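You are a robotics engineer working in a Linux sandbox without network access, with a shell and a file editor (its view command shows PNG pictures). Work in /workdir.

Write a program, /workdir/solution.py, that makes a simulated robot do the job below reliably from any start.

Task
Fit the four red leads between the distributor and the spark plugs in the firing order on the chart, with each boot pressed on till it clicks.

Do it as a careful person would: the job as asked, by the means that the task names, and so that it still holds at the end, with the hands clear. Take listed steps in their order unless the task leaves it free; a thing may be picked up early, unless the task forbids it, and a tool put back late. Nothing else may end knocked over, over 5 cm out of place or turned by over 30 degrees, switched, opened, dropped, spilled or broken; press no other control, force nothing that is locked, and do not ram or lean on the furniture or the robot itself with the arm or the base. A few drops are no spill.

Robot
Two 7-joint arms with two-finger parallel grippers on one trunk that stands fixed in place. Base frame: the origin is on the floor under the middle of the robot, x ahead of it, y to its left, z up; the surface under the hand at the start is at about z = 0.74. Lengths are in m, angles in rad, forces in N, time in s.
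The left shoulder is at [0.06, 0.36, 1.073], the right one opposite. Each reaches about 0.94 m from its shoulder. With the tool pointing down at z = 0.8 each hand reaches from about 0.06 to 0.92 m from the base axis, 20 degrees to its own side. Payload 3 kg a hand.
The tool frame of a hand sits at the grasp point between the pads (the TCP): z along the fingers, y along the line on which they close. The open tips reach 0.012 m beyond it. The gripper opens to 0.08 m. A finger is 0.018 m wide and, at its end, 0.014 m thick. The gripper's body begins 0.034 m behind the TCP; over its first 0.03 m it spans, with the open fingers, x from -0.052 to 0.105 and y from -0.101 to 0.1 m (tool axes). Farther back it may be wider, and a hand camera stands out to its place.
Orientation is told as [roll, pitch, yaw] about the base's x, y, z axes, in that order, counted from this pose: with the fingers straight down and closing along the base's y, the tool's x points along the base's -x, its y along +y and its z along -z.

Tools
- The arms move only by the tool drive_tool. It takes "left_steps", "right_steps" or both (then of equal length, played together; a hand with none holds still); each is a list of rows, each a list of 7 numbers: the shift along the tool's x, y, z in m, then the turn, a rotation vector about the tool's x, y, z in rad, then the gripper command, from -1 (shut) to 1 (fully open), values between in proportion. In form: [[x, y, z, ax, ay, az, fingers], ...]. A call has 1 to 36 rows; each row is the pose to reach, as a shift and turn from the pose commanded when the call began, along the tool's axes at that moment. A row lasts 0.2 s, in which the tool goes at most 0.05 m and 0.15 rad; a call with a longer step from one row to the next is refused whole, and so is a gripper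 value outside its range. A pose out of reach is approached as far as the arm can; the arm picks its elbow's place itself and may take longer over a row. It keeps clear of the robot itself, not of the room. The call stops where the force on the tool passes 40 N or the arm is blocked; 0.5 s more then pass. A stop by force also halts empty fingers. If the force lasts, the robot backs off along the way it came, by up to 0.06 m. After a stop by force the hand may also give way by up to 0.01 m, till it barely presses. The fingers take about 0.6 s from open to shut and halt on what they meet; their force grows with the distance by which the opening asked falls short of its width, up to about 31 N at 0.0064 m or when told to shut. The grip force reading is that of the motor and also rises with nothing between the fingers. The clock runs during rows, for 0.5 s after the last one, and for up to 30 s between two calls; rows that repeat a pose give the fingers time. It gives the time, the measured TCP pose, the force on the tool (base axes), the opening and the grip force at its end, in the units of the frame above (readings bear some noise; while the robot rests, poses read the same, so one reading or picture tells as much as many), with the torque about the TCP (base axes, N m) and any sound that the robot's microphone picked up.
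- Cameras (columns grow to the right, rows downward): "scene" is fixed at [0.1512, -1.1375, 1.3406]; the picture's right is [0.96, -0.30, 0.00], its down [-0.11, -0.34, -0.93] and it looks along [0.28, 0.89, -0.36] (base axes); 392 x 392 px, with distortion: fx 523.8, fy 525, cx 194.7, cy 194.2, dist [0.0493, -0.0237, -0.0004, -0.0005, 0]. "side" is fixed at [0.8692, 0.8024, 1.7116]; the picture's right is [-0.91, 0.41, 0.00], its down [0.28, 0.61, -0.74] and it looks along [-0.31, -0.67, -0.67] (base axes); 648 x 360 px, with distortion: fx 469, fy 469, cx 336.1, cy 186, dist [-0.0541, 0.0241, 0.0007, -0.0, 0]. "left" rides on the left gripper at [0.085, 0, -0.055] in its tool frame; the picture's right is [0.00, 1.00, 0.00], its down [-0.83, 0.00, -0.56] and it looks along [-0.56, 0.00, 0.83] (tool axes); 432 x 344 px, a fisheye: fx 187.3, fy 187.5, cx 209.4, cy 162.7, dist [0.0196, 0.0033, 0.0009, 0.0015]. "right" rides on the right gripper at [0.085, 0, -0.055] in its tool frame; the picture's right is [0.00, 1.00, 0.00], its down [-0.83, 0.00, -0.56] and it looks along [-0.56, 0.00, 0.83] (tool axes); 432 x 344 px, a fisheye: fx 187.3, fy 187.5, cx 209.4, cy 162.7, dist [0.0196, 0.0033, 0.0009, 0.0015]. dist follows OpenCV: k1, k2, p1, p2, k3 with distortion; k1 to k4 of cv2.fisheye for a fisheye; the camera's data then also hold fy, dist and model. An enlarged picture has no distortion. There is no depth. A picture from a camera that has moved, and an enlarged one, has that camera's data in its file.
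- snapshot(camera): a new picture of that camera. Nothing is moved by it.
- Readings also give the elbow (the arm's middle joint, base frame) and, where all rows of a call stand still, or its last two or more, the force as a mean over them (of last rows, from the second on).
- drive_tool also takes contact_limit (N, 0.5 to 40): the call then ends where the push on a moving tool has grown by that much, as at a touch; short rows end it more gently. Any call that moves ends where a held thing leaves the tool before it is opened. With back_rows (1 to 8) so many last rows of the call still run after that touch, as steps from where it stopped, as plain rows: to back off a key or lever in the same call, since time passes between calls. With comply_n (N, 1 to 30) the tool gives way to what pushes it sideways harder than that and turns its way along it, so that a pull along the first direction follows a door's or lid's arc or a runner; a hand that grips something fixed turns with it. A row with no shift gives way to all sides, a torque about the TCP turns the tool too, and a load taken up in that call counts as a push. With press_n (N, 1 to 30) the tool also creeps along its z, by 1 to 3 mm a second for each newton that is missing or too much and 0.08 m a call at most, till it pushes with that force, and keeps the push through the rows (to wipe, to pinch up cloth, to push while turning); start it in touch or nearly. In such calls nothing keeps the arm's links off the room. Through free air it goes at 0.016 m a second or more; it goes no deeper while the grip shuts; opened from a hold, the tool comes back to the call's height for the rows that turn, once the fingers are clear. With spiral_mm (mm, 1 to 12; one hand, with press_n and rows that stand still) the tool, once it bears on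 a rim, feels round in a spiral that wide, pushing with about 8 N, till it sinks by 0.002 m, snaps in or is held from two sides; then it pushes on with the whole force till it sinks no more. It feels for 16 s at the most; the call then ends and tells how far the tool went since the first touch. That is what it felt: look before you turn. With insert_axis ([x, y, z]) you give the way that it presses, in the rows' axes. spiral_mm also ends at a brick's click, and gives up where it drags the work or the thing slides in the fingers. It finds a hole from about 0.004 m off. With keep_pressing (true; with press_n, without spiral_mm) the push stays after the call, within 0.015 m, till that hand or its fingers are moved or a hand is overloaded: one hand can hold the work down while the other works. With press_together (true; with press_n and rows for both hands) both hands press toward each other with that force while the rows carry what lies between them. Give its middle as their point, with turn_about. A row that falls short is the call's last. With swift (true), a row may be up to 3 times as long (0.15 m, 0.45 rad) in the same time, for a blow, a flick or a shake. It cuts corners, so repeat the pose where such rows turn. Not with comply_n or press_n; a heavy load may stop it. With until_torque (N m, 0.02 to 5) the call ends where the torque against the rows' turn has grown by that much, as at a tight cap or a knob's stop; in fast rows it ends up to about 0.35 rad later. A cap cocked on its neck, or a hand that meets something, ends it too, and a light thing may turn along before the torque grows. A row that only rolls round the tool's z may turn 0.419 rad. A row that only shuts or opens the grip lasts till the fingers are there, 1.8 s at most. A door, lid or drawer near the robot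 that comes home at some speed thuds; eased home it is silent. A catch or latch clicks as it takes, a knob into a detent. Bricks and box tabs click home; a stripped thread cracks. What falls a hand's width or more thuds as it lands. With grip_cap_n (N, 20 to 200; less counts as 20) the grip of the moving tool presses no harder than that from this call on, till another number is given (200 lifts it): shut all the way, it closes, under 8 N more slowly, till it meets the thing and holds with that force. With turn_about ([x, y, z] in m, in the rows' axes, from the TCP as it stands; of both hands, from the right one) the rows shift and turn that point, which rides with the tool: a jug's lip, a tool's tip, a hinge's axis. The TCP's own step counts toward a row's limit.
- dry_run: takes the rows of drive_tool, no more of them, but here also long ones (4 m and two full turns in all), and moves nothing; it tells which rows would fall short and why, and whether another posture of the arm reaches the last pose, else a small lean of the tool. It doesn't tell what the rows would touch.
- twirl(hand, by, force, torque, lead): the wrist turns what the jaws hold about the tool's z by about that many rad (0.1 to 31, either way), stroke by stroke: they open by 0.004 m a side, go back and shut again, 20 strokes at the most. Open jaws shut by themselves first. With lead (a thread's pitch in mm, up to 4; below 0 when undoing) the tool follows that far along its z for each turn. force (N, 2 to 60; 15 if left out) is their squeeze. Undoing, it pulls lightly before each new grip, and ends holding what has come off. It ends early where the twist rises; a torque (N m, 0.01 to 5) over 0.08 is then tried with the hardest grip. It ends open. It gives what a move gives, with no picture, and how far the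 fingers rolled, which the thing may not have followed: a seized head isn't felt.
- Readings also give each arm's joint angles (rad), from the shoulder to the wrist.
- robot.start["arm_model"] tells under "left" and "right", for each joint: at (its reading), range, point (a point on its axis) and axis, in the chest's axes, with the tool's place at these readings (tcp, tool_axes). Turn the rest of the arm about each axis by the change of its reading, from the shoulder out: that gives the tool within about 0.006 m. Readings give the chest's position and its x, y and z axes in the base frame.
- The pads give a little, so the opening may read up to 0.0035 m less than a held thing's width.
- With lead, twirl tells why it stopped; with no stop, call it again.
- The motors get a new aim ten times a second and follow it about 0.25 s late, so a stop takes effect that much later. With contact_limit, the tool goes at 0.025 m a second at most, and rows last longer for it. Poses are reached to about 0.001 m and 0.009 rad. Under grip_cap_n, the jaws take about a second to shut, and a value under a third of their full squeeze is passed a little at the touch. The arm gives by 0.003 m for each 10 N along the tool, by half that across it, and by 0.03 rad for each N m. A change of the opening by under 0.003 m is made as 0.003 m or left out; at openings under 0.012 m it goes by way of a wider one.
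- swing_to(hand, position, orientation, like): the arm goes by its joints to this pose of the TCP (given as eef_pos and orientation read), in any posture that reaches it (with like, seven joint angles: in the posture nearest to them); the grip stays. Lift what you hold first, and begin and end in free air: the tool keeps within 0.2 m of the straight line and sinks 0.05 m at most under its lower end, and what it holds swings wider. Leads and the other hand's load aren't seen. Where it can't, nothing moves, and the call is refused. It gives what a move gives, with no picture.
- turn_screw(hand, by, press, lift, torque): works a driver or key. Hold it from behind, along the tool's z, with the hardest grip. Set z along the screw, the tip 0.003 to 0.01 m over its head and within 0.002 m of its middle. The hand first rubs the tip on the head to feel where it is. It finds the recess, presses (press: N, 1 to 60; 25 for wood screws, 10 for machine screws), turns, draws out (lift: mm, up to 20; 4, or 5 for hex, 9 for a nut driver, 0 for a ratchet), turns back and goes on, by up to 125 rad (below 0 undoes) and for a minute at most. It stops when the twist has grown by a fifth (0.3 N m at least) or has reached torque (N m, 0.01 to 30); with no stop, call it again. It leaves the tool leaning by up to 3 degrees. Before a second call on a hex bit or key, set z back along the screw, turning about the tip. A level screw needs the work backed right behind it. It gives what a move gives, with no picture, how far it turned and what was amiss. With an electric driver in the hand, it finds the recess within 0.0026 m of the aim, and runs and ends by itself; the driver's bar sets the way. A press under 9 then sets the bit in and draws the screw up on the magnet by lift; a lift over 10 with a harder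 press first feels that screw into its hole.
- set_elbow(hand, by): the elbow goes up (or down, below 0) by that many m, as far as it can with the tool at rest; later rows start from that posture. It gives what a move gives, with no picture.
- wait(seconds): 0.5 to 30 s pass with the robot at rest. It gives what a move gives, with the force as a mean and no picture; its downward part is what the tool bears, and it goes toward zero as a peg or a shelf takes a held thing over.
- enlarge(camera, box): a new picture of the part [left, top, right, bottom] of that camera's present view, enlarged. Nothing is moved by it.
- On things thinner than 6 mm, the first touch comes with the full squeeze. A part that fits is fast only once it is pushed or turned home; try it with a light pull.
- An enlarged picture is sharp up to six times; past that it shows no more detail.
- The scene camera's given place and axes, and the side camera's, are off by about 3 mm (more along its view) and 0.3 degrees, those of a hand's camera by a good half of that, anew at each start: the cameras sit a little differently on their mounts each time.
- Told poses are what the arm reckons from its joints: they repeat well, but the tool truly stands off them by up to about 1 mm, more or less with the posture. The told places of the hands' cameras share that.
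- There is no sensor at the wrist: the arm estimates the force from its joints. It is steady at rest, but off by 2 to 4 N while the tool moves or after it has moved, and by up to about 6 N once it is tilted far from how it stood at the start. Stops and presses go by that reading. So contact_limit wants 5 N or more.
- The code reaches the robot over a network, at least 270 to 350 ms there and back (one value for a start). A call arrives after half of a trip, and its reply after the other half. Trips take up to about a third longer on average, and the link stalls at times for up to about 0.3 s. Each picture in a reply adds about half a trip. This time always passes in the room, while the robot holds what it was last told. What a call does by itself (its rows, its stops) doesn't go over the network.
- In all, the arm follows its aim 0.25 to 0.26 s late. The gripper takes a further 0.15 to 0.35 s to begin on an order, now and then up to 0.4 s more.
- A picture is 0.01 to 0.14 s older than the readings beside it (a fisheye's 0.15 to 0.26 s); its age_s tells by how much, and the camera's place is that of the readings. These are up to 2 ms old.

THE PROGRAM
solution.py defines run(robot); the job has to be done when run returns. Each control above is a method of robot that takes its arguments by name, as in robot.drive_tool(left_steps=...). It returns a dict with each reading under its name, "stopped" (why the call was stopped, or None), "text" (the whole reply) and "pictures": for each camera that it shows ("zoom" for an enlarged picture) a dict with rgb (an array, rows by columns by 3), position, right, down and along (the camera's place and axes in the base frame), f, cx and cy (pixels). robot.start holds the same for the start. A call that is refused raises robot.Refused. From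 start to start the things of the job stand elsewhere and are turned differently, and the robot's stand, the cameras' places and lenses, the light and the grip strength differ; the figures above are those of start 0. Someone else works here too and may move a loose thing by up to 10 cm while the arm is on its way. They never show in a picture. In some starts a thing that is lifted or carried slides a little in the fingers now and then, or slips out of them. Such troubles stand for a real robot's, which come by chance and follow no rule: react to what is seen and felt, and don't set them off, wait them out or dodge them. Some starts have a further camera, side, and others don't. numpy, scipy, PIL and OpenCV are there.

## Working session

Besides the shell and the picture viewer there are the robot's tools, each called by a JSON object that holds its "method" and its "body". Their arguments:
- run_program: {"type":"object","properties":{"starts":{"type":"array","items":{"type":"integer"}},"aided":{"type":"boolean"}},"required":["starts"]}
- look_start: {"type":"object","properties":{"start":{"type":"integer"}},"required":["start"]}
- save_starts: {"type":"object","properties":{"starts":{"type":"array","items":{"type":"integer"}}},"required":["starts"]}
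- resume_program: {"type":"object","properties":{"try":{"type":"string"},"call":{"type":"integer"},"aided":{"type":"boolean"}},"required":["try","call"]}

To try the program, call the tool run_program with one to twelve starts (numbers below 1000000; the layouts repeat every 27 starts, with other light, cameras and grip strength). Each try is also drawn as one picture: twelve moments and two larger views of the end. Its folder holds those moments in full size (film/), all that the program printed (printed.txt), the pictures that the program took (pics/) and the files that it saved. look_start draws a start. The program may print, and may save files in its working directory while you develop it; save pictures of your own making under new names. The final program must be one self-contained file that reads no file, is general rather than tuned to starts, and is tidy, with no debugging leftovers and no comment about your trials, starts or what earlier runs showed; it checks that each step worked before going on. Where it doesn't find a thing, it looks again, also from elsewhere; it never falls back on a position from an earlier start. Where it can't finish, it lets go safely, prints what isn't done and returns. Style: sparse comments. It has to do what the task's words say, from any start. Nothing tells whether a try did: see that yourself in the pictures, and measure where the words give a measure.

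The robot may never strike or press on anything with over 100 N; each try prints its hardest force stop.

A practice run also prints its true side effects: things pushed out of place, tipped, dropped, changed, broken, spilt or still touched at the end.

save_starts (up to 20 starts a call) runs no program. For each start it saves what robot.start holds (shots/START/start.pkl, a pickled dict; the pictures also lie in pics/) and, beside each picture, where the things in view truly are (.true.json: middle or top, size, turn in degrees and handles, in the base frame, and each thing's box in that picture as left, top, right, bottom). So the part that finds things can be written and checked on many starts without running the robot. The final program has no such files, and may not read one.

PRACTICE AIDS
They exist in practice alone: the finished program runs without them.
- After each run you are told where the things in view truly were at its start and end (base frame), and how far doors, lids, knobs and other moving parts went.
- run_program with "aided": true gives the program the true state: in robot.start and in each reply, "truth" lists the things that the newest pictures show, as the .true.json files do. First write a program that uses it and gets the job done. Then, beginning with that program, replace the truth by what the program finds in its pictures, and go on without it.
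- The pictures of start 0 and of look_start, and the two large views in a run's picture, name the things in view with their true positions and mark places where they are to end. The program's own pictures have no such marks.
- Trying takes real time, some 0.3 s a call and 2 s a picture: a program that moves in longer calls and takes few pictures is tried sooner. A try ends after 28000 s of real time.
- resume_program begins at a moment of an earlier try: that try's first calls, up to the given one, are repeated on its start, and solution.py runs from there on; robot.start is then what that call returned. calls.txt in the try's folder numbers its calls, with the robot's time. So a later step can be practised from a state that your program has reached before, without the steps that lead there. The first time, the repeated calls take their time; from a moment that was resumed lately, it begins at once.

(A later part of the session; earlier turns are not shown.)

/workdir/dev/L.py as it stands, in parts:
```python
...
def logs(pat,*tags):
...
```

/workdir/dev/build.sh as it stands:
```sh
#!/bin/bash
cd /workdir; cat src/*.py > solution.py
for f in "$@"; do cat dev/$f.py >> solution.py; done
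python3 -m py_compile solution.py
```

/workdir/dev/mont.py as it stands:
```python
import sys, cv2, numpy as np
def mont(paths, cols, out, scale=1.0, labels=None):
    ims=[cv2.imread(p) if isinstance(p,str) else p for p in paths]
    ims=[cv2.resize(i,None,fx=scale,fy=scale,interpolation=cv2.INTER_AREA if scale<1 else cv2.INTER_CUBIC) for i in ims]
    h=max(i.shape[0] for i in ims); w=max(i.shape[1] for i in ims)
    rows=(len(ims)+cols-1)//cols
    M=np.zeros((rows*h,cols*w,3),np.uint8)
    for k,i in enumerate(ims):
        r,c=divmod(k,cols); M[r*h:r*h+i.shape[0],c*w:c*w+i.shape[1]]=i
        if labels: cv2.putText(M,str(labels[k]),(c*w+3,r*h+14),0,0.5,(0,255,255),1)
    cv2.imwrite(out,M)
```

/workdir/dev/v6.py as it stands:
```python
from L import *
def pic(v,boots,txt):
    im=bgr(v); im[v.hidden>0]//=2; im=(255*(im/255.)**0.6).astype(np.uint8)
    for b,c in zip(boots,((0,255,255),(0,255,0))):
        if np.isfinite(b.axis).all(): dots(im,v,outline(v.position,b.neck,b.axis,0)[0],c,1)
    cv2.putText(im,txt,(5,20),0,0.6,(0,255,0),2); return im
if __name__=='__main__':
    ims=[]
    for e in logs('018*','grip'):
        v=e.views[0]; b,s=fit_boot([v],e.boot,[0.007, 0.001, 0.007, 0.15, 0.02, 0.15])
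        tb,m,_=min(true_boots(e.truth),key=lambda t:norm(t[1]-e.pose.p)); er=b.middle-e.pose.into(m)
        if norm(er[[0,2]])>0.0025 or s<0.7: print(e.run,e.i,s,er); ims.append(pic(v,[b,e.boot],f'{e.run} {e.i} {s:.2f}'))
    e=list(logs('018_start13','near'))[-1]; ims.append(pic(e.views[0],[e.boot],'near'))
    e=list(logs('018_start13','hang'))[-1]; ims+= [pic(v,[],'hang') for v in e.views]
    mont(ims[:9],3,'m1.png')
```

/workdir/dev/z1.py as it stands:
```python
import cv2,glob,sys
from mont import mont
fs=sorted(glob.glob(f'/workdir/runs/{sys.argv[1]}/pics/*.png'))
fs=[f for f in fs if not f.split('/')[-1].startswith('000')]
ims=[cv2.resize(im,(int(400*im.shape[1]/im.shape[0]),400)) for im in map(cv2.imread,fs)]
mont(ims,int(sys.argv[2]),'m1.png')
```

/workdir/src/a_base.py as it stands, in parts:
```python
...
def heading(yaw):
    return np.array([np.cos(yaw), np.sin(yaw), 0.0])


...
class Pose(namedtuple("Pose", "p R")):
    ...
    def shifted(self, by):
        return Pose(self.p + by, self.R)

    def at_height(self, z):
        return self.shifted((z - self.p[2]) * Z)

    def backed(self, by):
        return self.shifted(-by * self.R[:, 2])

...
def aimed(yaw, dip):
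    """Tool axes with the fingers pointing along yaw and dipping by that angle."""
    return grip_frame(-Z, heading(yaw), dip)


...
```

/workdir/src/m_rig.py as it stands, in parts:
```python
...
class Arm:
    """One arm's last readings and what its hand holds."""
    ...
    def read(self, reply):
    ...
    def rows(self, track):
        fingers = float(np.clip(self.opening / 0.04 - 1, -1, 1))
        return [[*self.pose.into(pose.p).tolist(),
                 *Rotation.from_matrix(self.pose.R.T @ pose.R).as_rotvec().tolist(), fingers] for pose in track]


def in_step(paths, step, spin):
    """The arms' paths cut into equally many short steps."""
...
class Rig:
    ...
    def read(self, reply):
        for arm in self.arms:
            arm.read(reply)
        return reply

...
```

```bash
cd /workdir && grep -v " dry " runs/034_start6/notes.txt | sed -n '/^627 /,$p' | cut -c1-150 | head -14; echo; grep -v " dry " runs/034_start4/notes.txt | sed -n '/^674 /,$p' | cut -c1-150 | head -60; cat dev/y7.py; cd dev; python3 - <<'E'
from L import *
for r in ('034_start6','034_start4'):
    print(r,[(e.i,len(e.views)) for e in logs(r,'hang')])
E
```

```text
627 c364 INJECT show right [0.56 -0.08 1.30]
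631 c366 INJECTED gap 0.0212
631 c366 TROUBLE the lead slipped out of the fingers
633 c369 plan l5@-135:0.1 r1@15:0.2
645 c376 still 0.5 0
653 c382 TROUBLE the free end of the lead was not found
658 c385 plan l5@-135:0.1 r1@15:0.2
667 c392 still 0.5 261
672 c394 still 3 0
680 c400 TROUBLE the free end of the lead was not found
685 c403 plan l5@-135:0.1 r1@15:0.2
694 c410 still 0.5 0
702 c416 TROUBLE the free end of the lead was not found
707 c419 plan l5@-135:0.1 r1@15:0.2

674 c411 INJECT first left [0.54 0.07 0.90]
679 c413 INJECTED gap 0
679 c413 TROUBLE the lead slipped out of the fingers
693 c418 !! stopped in row 9 (left hand): the force on the tool passed its limit at 45 N (the readings are from after the stop); the commanded pose is
693 c424 plan l5@-155:1.7 r1@-5:1.8
707 c431 still 0.5 561
711 c433 still 3 546
717 c435 still 4 0
719 c437 hang 2 1 off [-10.4 -31.4 -71.8] 8.93 err [-0.2 1.7 2.1] tilt 9/8
722 c440 near 0.875 err [-0.5 1.6 1.1] tilt 9/8
727 c442 shut left 0.0173
739 c447 relaxed right 0.0192
739 c449 share 0.7
750 c456 still 0.5 0
752 c458 hang 2 1 off [-22.5 21.9 0.8] 13.8 err [2.9 3.1 -1.2] tilt 14/12
755 c461 near 0.975 err [1.6 1.9 1.1] tilt 12/12
760 c463 shut right 0.0177
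760 c464 grip left 0.854 fault 0.144 err [-0.4 -0.2 -1.1] tilt 45/45
760 c465 grip right 0.887 fault 0.241 err [-1.9 1.2 0.2] tilt 12/12
760 c468 plan l5@-155:1.7 r1@-5:1.8
766 c469 !! stopped in row 13 (right hand): the held thing left the tool; the commanded pose is now the measured one []
766 c469 TROUBLE the lead slipped out of the fingers
778 c473 !! stopped in row 14 (right hand): the force on the tool passed its limit at 41 N (the readings are from after the stop); the commanded pose 
778 c480 plan l5@-90:3.1 r1@35:4.0
787 c483 relaxed right 0.0188
795 c488 still 0.5 22.1
803 c494 hang 4 1 off [17.5 78.0 80.0] 127 err [17.7 -113.1 -87.1] tilt 53/76
814 c498 near 0.33 err [18.2 -126.1 -80.7] tilt 55/76
814 c498 TROUBLE the free end of the lead is no longer where it was seen
817 c499 !! stopped in row 3 (right hand): the arm was blocked; the commanded pose is now the measured one []
824 c506 plan l5@-90:3.1 r1@35:4.0
831 c509 relaxed right 0.0207
836 c514 still 0.5 0.412
844 c520 TROUBLE the free end of the lead was not found
849 c526 plan l5@-90:3.1 r1@35:4.0
860 c533 still 0.5 258
864 c535 still 3 0
873 c541 TROUBLE the free end of the lead was not found
878 c547 plan l5@-90:3.1 r1@35:4.0
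888 c554 still 0.5 0
896 c560 TROUBLE the free end of the lead was not found
902 c566 plan l5@-90:3.1 r1@35:4.0
911 c573 still 0.5 9.7
919 c579 TROUBLE the free end of the lead was not found
940 c585 !! stopped in row 4 (left hand): the force on the tool changed by as much as was asked; the commanded pose now lies on the row's line, as far
953 c591 relaxed left 0.0136
955 c594 chart [6.3 2.1 -33.0]
960 c598 plan l4@-90:0.0 r0@15:0.2
979 c609 pick 4 right 2.53 0.908 0 18 0.032 [0.40 -0.30 0.76] err [1.0 -1.9 -0.1] tilt 90/90
985 c613 close 0.825 [-1.1 2.0 0.1]
990 c615 shut right 0.0172
992 c616 !! stopped in row 4 (right hand): the held thing left the tool; the commanded pose is now the measured one []
992 c616 TROUBLE the lead slipped out of the fingers
1012 c626 chart [5.5 2.1 -33.0]
1016 c630 plan l4@-90:0.0 r0@15:0.2
1038 c641 relaxed right 0.0287
1038 c642 pick 5 left 2.85 0.959 0 -12 0.0444 [0.39 0.10 0.76] err [-1.0 0.7 -0.0] tilt 90/90
1045 c646 close 0.801 [0.2 -0.3 1.6]
1050 c648 shut left 0.0167
1065 c656 still 0.5 82.6
from L import *
from v6 import pic
ims=[]
for run,tag,idx in eval(sys.argv[1]):
    e=list(logs(run,tag))[idx]
    for v in e.views:
        im=bgr(v); im[v.hidden>0]//=2
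        if hasattr(e,'expected'): dots(im,v,e.expected,(0,255,255),4)
        if hasattr(e,'stretch'): dots(im,v,e.stretch,(0,255,255),2)
        im=cv2.resize(im,(300,300),interpolation=cv2.INTER_AREA); cv2.putText(im,f'{run[-6:]} {tag}{idx}',(3,14),0,0.45,(0,255,0),1); ims.append(im)
mont(ims,int(sys.argv[2]) if len(sys.argv)>2 else 5,'m1.png')
034_start6 [(0, 2), (1, 2), (2, 2), (3, 2), (4, 2), (5, 2), (6, 2), (7, 4), (8, 4), (9, 4), (10, 4), (11, 4), (12, 4), (13, 4), (14, 2), (15, 2)]
034_start4 [(0, 2), (1, 2), (2, 2), (3, 2), (4, 2), (5, 2), (6, 2), (7, 2), (8, 2), (9, 2), (10, 4), (11, 4), (12, 4), (13, 4), (14, 4), (15, 2), (16, 2)]
```

```bash
cd /workdir/dev && python3 y7.py "[('034_start6','hang',7),('034_start6','hang',8),('034_start4','hang',10),('034_start4','hang',11)]" 4; python3 - <<'E'
from L import *
for r,i in (('034_start6',7),('034_start6',8),('034_start4',10),('034_start4',11),('034_start4',14)):
    e=list(logs(r,'hang'))[i]; print(r,i,e.expected,[(b['name'][:8],b['centre']) for b in e.truth if 'lead' in b['name'] and b['centre'][2]>0.97])
E
```

```text
034_start6 7 [0.6008 0.0941 1.1149] [('red plug', [0.588, -0.062, 1.152]), ('lead boo', [0.629, -0.027, 0.991]), ('lead boo', [0.604, -0.113, 1.307])]
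034_start6 8 [0.6008 0.0941 1.1149] [('red plug', [0.587, -0.062, 1.152]), ('lead boo', [0.629, -0.027, 0.991]), ('lead boo', [0.604, -0.114, 1.306])]
034_start4 10 [ 0.5002 -0.1431  1.1149] [('red plug', [0.504, -0.054, 1.163]), ('lead boo', [0.5, 0.048, 1.282]), ('lead boo', [0.509, -0.09, 0.999])]
034_start4 11 [ 0.5002 -0.1431  1.1149] [('red plug', [0.506, -0.052, 1.161]), ('lead boo', [0.5, 0.048, 1.283]), ('lead boo', [0.51, -0.085, 0.997])]
034_start4 14 [ 0.5002 -0.1431  1.1149] [('red plug', [0.505, -0.053, 1.16]), ('lead boo', [0.5, 0.048, 1.281]), ('lead boo', [0.51, -0.085, 0.997])]
```

View /workdir/dev/m1.png

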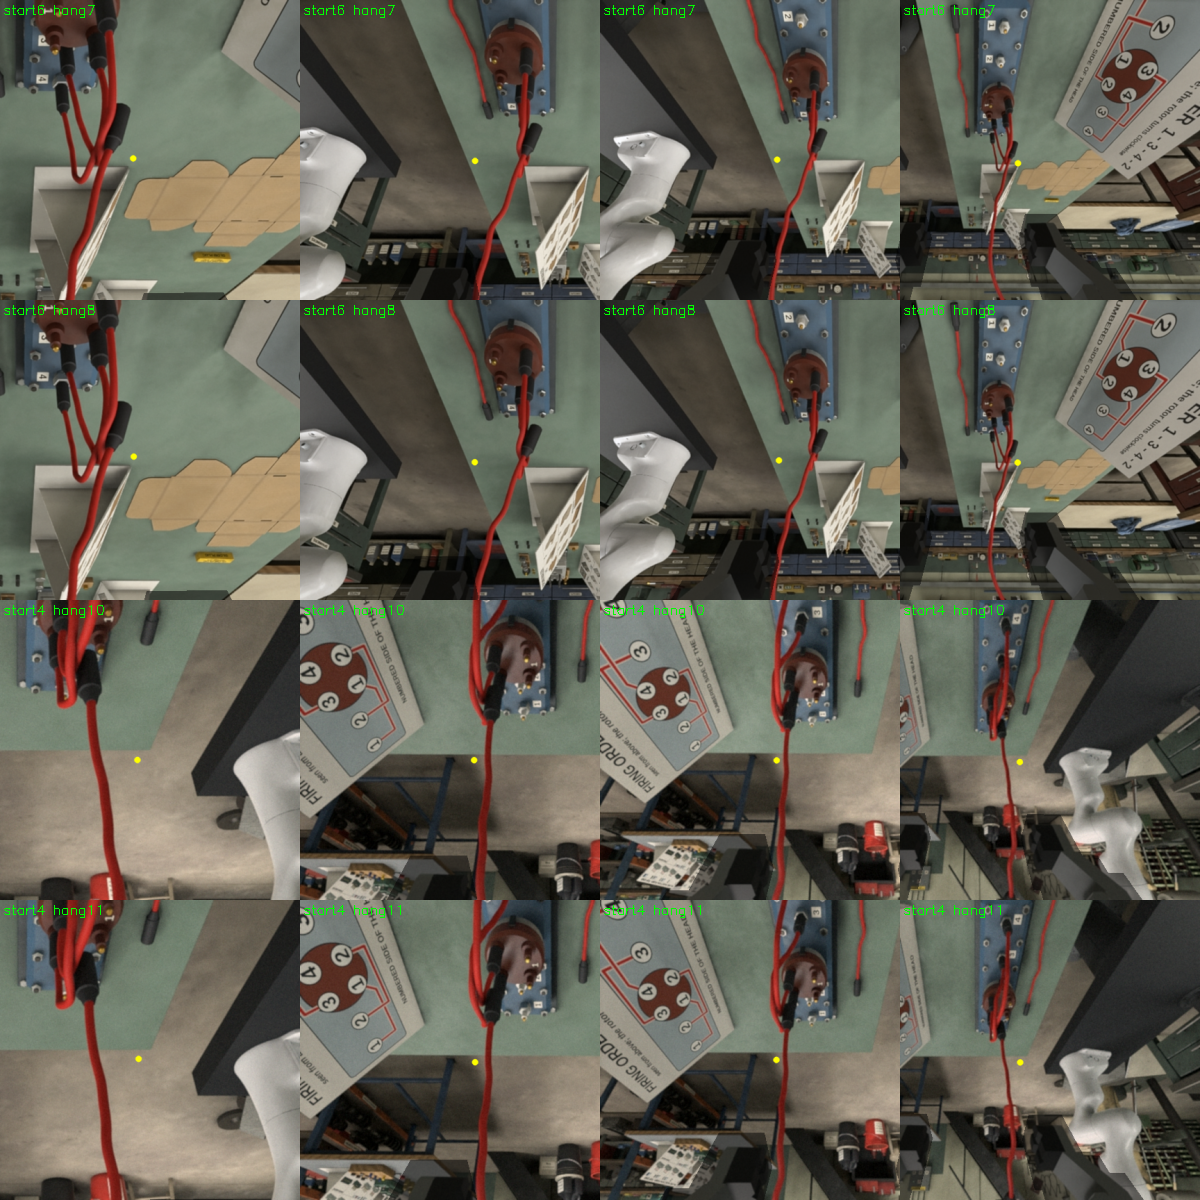

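```bash
cd /workdir && sed -n '191,199p' runs/034_start5/calls.txt; cat > dev/x9.py <<'E'

def run(robot):
    s=robot.start; arm=Arm.__new__(Arm); arm.name='right'; arm.boot=None; arm.read(s); arm.opening=0.08
    def shot():
        robot.snapshot(camera='right')
        r=robot.enlarge(camera='scene',box=[90,20,290,220])
        print(arm.pose.p,arm.gap,arm.force,[b['centre'] for b in r.get('truth',[]) if 'boot' in b['name'] and b['centre'][2]>0.84])
    def to(p):
        r=robot.drive_tool(right_steps=arm.rows(in_step({arm:[p]},0.02,0.11)[arm])); arm.read(r); shot()
    shot(); to(arm.pose); to(arm.pose.backed(0.1)); to(arm.pose.at_height(1.1))
E
dev/build.sh hook x9
```

```text
191 314.8 s dry_run
192 317.1 s drive_tool
193 318.8 s drive_tool
194 320.6 s drive_tool
195 322.9 s drive_tool
196 327.9 s drive_tool
197 330.3 s drive_tool
198 332.5 s drive_tool
199 333.3 s dry_run
```

{"method": "resume_program", "body": {"try": "034_start5", "call": 194, "aided": true}}

```text
start 5: the program ran to its end; ended at 331 s after 11 calls; force stops 0; side effects: ht boot3a is still touched; ht boot3b is still touched; picture: runs/035_start5/film.png
truly, at the start (base frame, m): red plug lead middle [0.411, 0.008, 0.744]; lead boot middle [0.408, 0.18, 0.749], turned -3.0 degrees; lead boot middle [0.415, -0.164, 0.749], turned -6.0 degrees; red plug lead middle [0.444, -0.07, 0.744]; lead boot middle [0.45, 0.102, 0.749], turned -8.0 degrees; lead boot middle [0.437, -0.242, 0.749], turned -178.0 degrees; red plug lead middle [0.665, -0.096, 0.744]; lead boot middle [0.664, 0.076, 0.749], turned -4.0 degrees; lead boot middle [0.667, -0.268, 0.749], turned -7.0 degrees; red plug lead middle [0.7, -0.171, 0.744]; lead boot middle [0.697, 0.002, 0.749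], turned -5.0 degrees; lead boot middle [0.704, -0.342, 0.749], turned -175.0 degrees; leaflet middle [0.622, -0.69, 0.873], turned 90.0 degrees
truly, at the end (base frame, m): red plug lead middle [0.411, 0.008, 0.744]; lead boot middle [0.408, 0.18, 0.749], turned -3.0 degrees; lead boot middle [0.415, -0.164, 0.749], turned -6.0 degrees; red plug lead middle [0.444, -0.07, 0.744]; lead boot middle [0.45, 0.102, 0.749], turned -8.0 degrees; lead boot middle [0.437, -0.242, 0.749], turned -178.0 degrees; red plug lead middle [0.566, -0.186, 1.067]; lead boot middle [0.523, -0.078, 0.959], turned 4.0 degrees; lead boot middle [0.614, -0.338, 1.107], turned -152.0 degrees; red plug lead middle [0.56, -0.097, 0.953]; lead boot middle [0.572, -0.028, 0.896], turned -90.0 degrees; lead boot middle [0.55, -0.135, 0.834], turned -110.0 degrees; firing order chart middle [0.841, -0.087, 0.873], turned -88.0 degrees
truly, parts that move: brown mailer right lid wing turns from 90 (shut) to 0 (open) degrees: 0 at the start, 0 to 0 on the way, 0 at the end; brown mailer tuck flap turns from 90 (shut) to 0 (open) degrees: -0 at the start, -0 to -0 on the way, -0 at the end; brown mailer right back ear turns from 90 (shut) to 0 (open) degrees: 0 at the start, 0 to 0 on the way, 0 at the end
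[ 0.558  -0.2495  0.9008] 0.027 [-0.2  0.4 -1. ] [[0.523, -0.077, 0.958], [0.579, -0.272, 0.874], [0.572, -0.028, 0.896]]
[ 0.558  -0.2495  0.9008] 0.0797 [-0.1  0.3 -1.2] [[0.523, -0.077, 0.958], [0.608, -0.267, 0.875], [0.572, -0.028, 0.896]]
[ 0.5721 -0.328   0.9611] 0.0797 [-0.2  1.9 -1.4] [[0.523, -0.077, 0.958], [0.615, -0.34, 0.968], [0.572, -0.028, 0.896]]
[ 0.5709 -0.3267  1.0997] 0.0797 [-0.7  1.8 -3.9] [[0.523, -0.078, 0.959], [0.614, -0.338, 1.107], [0.572, -0.028, 0.896]]
```

```bash
cd /workdir/dev; python3 z1.py 035_start5 4
```

```text
(no output)
```

View /workdir/dev/m1.png

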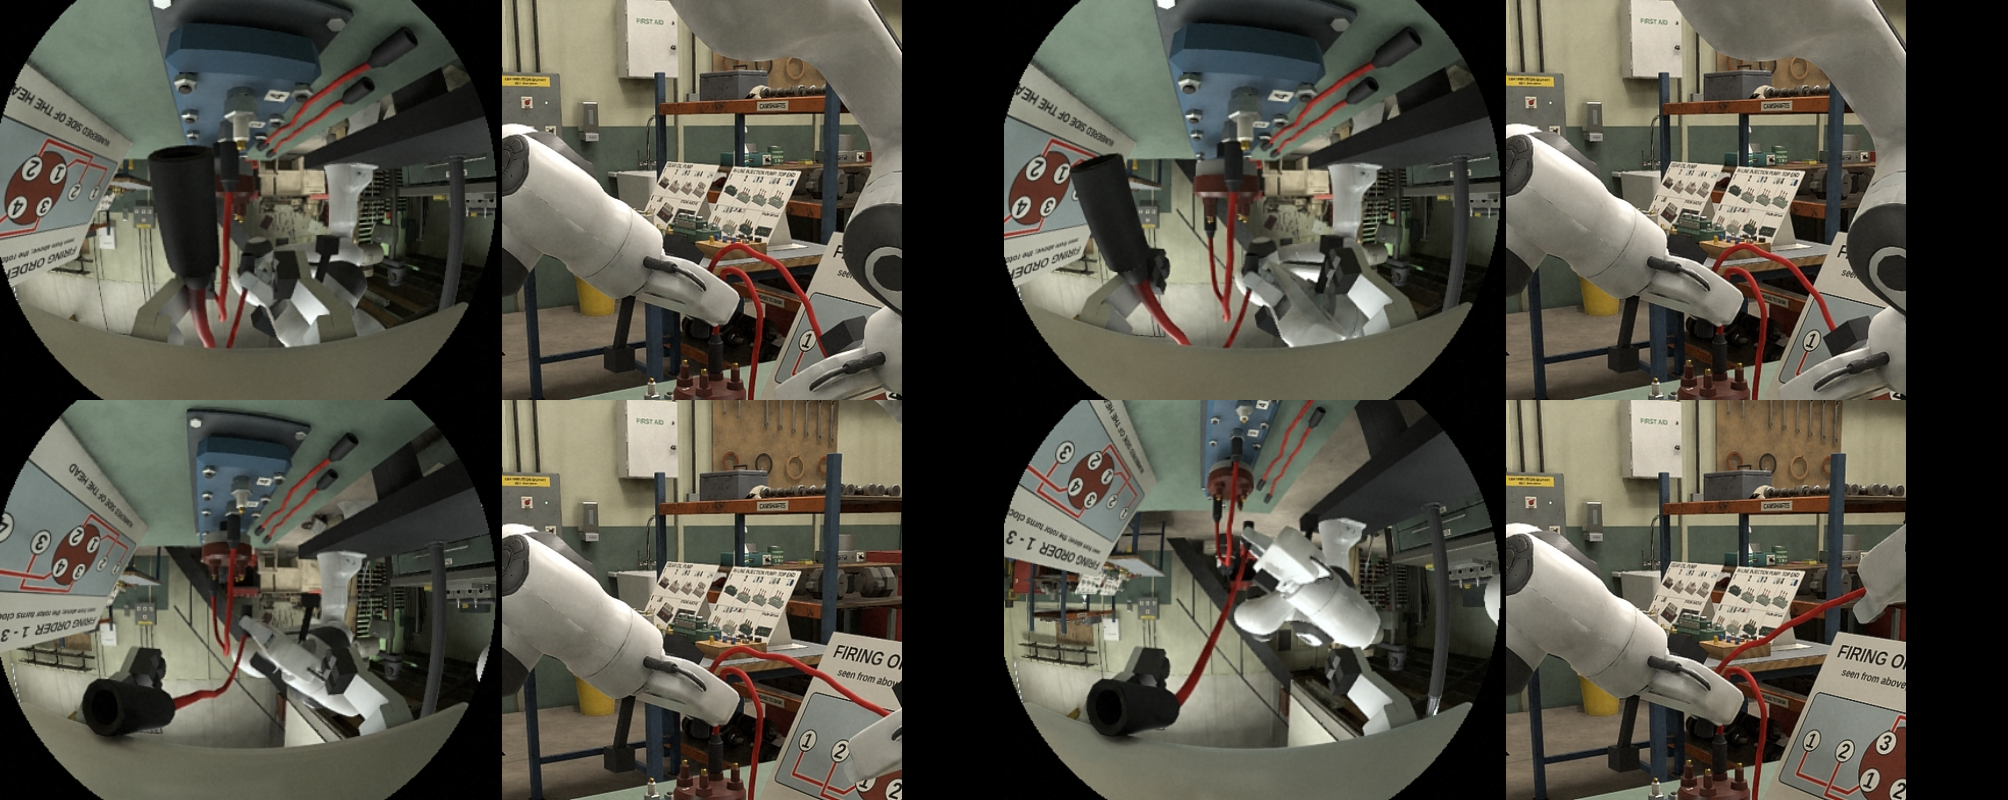

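```bash
cd /workdir && sed -n '411,418p' runs/034_start4/calls.txt; cat > dev/x9.py <<'E'

def run(robot):
    s=robot.start; name='left' if s['left_finger_gap']>0.02 or s['left_finger_gap']<0.003 else 'right'
    arm=Arm.__new__(Arm); arm.name=name; arm.boot=None; arm.read(s); arm.opening=0.027; inward=np.pi/2*(1 if name=='right' else -1)
    def shot():
        robot.snapshot(camera=name)
        r=robot.enlarge(camera='scene',box=[70,0,300,230])
        print(arm.pose.p,arm.gap,arm.force,[b['centre'] for b in r.get('truth',[]) if 'boot' in b['name'] and b['centre'][2]>0.9])
    def to(p,**k):
        r=robot.drive_tool(**{name+'_steps':arm.rows(in_step({arm:[p,p,p]},0.02,0.11)[arm])},**k); arm.read(r); print((r['stopped'] or '')[:70],[l[:150] for l in r['text'].split('\n') if 'reach' in l]); shot()
    up=arm.pose.at_height(max(arm.pose.p[2],1.0)); to(up); arm.opening=0.08
    t=Pose(up.p-0.05*heading(inward),aimed(inward,np.radians(115))); to(t)
    to(t.shifted(-0.09*heading(inward)),contact_limit=10); to(t.shifted(-0.2*heading(inward)+0.05*Z),contact_limit=10)
E
dev/build.sh hook x9
```

```text
411 674.8 s dry_run
412 677.0 s drive_tool
413 678.8 s drive_tool
414 680.6 s drive_tool
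415 682.8 s drive_tool
416 687.9 s drive_tool
417 690.2 s drive_tool
418 692.7 s drive_tool
```

{"method": "resume_program", "body": {"try": "034_start5", "call": 194, "aided": true}}

```text
start 5: the program ran to its end; ended at 342 s after 12 calls; force stops 0; side effects: ht boot3a is still touched; picture: runs/036_start5/film.png
truly, at the start (base frame, m): red plug lead middle [0.411, 0.008, 0.744]; lead boot middle [0.408, 0.18, 0.749], turned -3.0 degrees; lead boot middle [0.415, -0.164, 0.749], turned -6.0 degrees; red plug lead middle [0.444, -0.07, 0.744]; lead boot middle [0.45, 0.102, 0.749], turned -8.0 degrees; lead boot middle [0.437, -0.242, 0.749], turned -178.0 degrees; red plug lead middle [0.665, -0.096, 0.744]; lead boot middle [0.664, 0.076, 0.749], turned -4.0 degrees; lead boot middle [0.667, -0.268, 0.749], turned -7.0 degrees; red plug lead middle [0.7, -0.171, 0.744]; lead boot middle [0.697, 0.002, 0.749], turned -5.0 degrees; lead boot middle [0.704, -0.342, 0.749], turned -175.0 degrees; leaflet middle [0.622, -0.69, 0.873], turned 90.0 degrees
truly, at the end (base frame, m): red plug lead middle [0.411, 0.008, 0.744]; lead boot middle [0.408, 0.18, 0.749], turned -3.0 degrees; lead boot middle [0.415, -0.164, 0.749], turned -6.0 degrees; red plug lead middle [0.444, -0.07, 0.744]; lead boot middle [0.45, 0.102, 0.749], turned -8.0 degrees; lead boot middle [0.437, -0.242, 0.749], turned -178.0 degrees; red plug lead middle [0.59, -0.159, 0.967]; lead boot middle [0.522, -0.079, 0.958], turned 4.0 degrees; lead boot middle [0.649, -0.232, 0.839], turned -111.0 degrees; red plug lead middle [0.56, -0.097, 0.953]; lead boot middle [0.572, -0.028, 0.896], turned -90.0 degrees; lead boot middle [0.55, -0.135, 0.834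], turned -110.0 degrees; leaflet middle [0.622, -0.69, 0.873], turned 90.0 degrees; firing order chart middle [0.841, -0.087, 0.873], turned -88.0 degrees; brown mailer tuck flap middle [0.781, -0.61, 0.741], turned to -0.0 degrees (shut 90.0, open 0.0); brown mailer right lid wing middle [0.872, -0.492, 0.741], turned to 0.0 degrees (shut 90.0, open 0.0)
truly, parts that move: brown mailer right lid wing turns from 90 (shut) to 0 (open) degrees: 0 at the start, 0 to 0 on the way, 0 at the end; brown mailer tuck flap turns from 90 (shut) to 0 (open) degrees: -0 at the start, -0 to -0 on the way, -0 at the end
 []
[ 0.5573 -0.2495  0.9999] 0.027 [ 0.  -0.7 -1.6] [[0.523, -0.077, 0.958], [0.587, -0.309, 0.959]]
 []
[ 0.5589 -0.2997  0.9998] 0.0797 [-1.9 -0.1  0.8] [[0.523, -0.077, 0.958], [0.612, -0.338, 1.0]]
stopped in row 4 (right hand): the force on the tool changed by as muc []
[ 0.5576 -0.3538  1.0006] 0.0797 [-3.1  5.9 -0.3] [[0.522, -0.081, 0.959], [0.609, -0.381, 1.014]]
 []
[ 0.5554 -0.5016  1.0493] 0.0797 [-0.2  1.4 -1.2] [[0.522, -0.079, 0.958]]
```

```bash
cd /workdir/dev; python3 z1.py 036_start5 4
```

```text
(no output)
```

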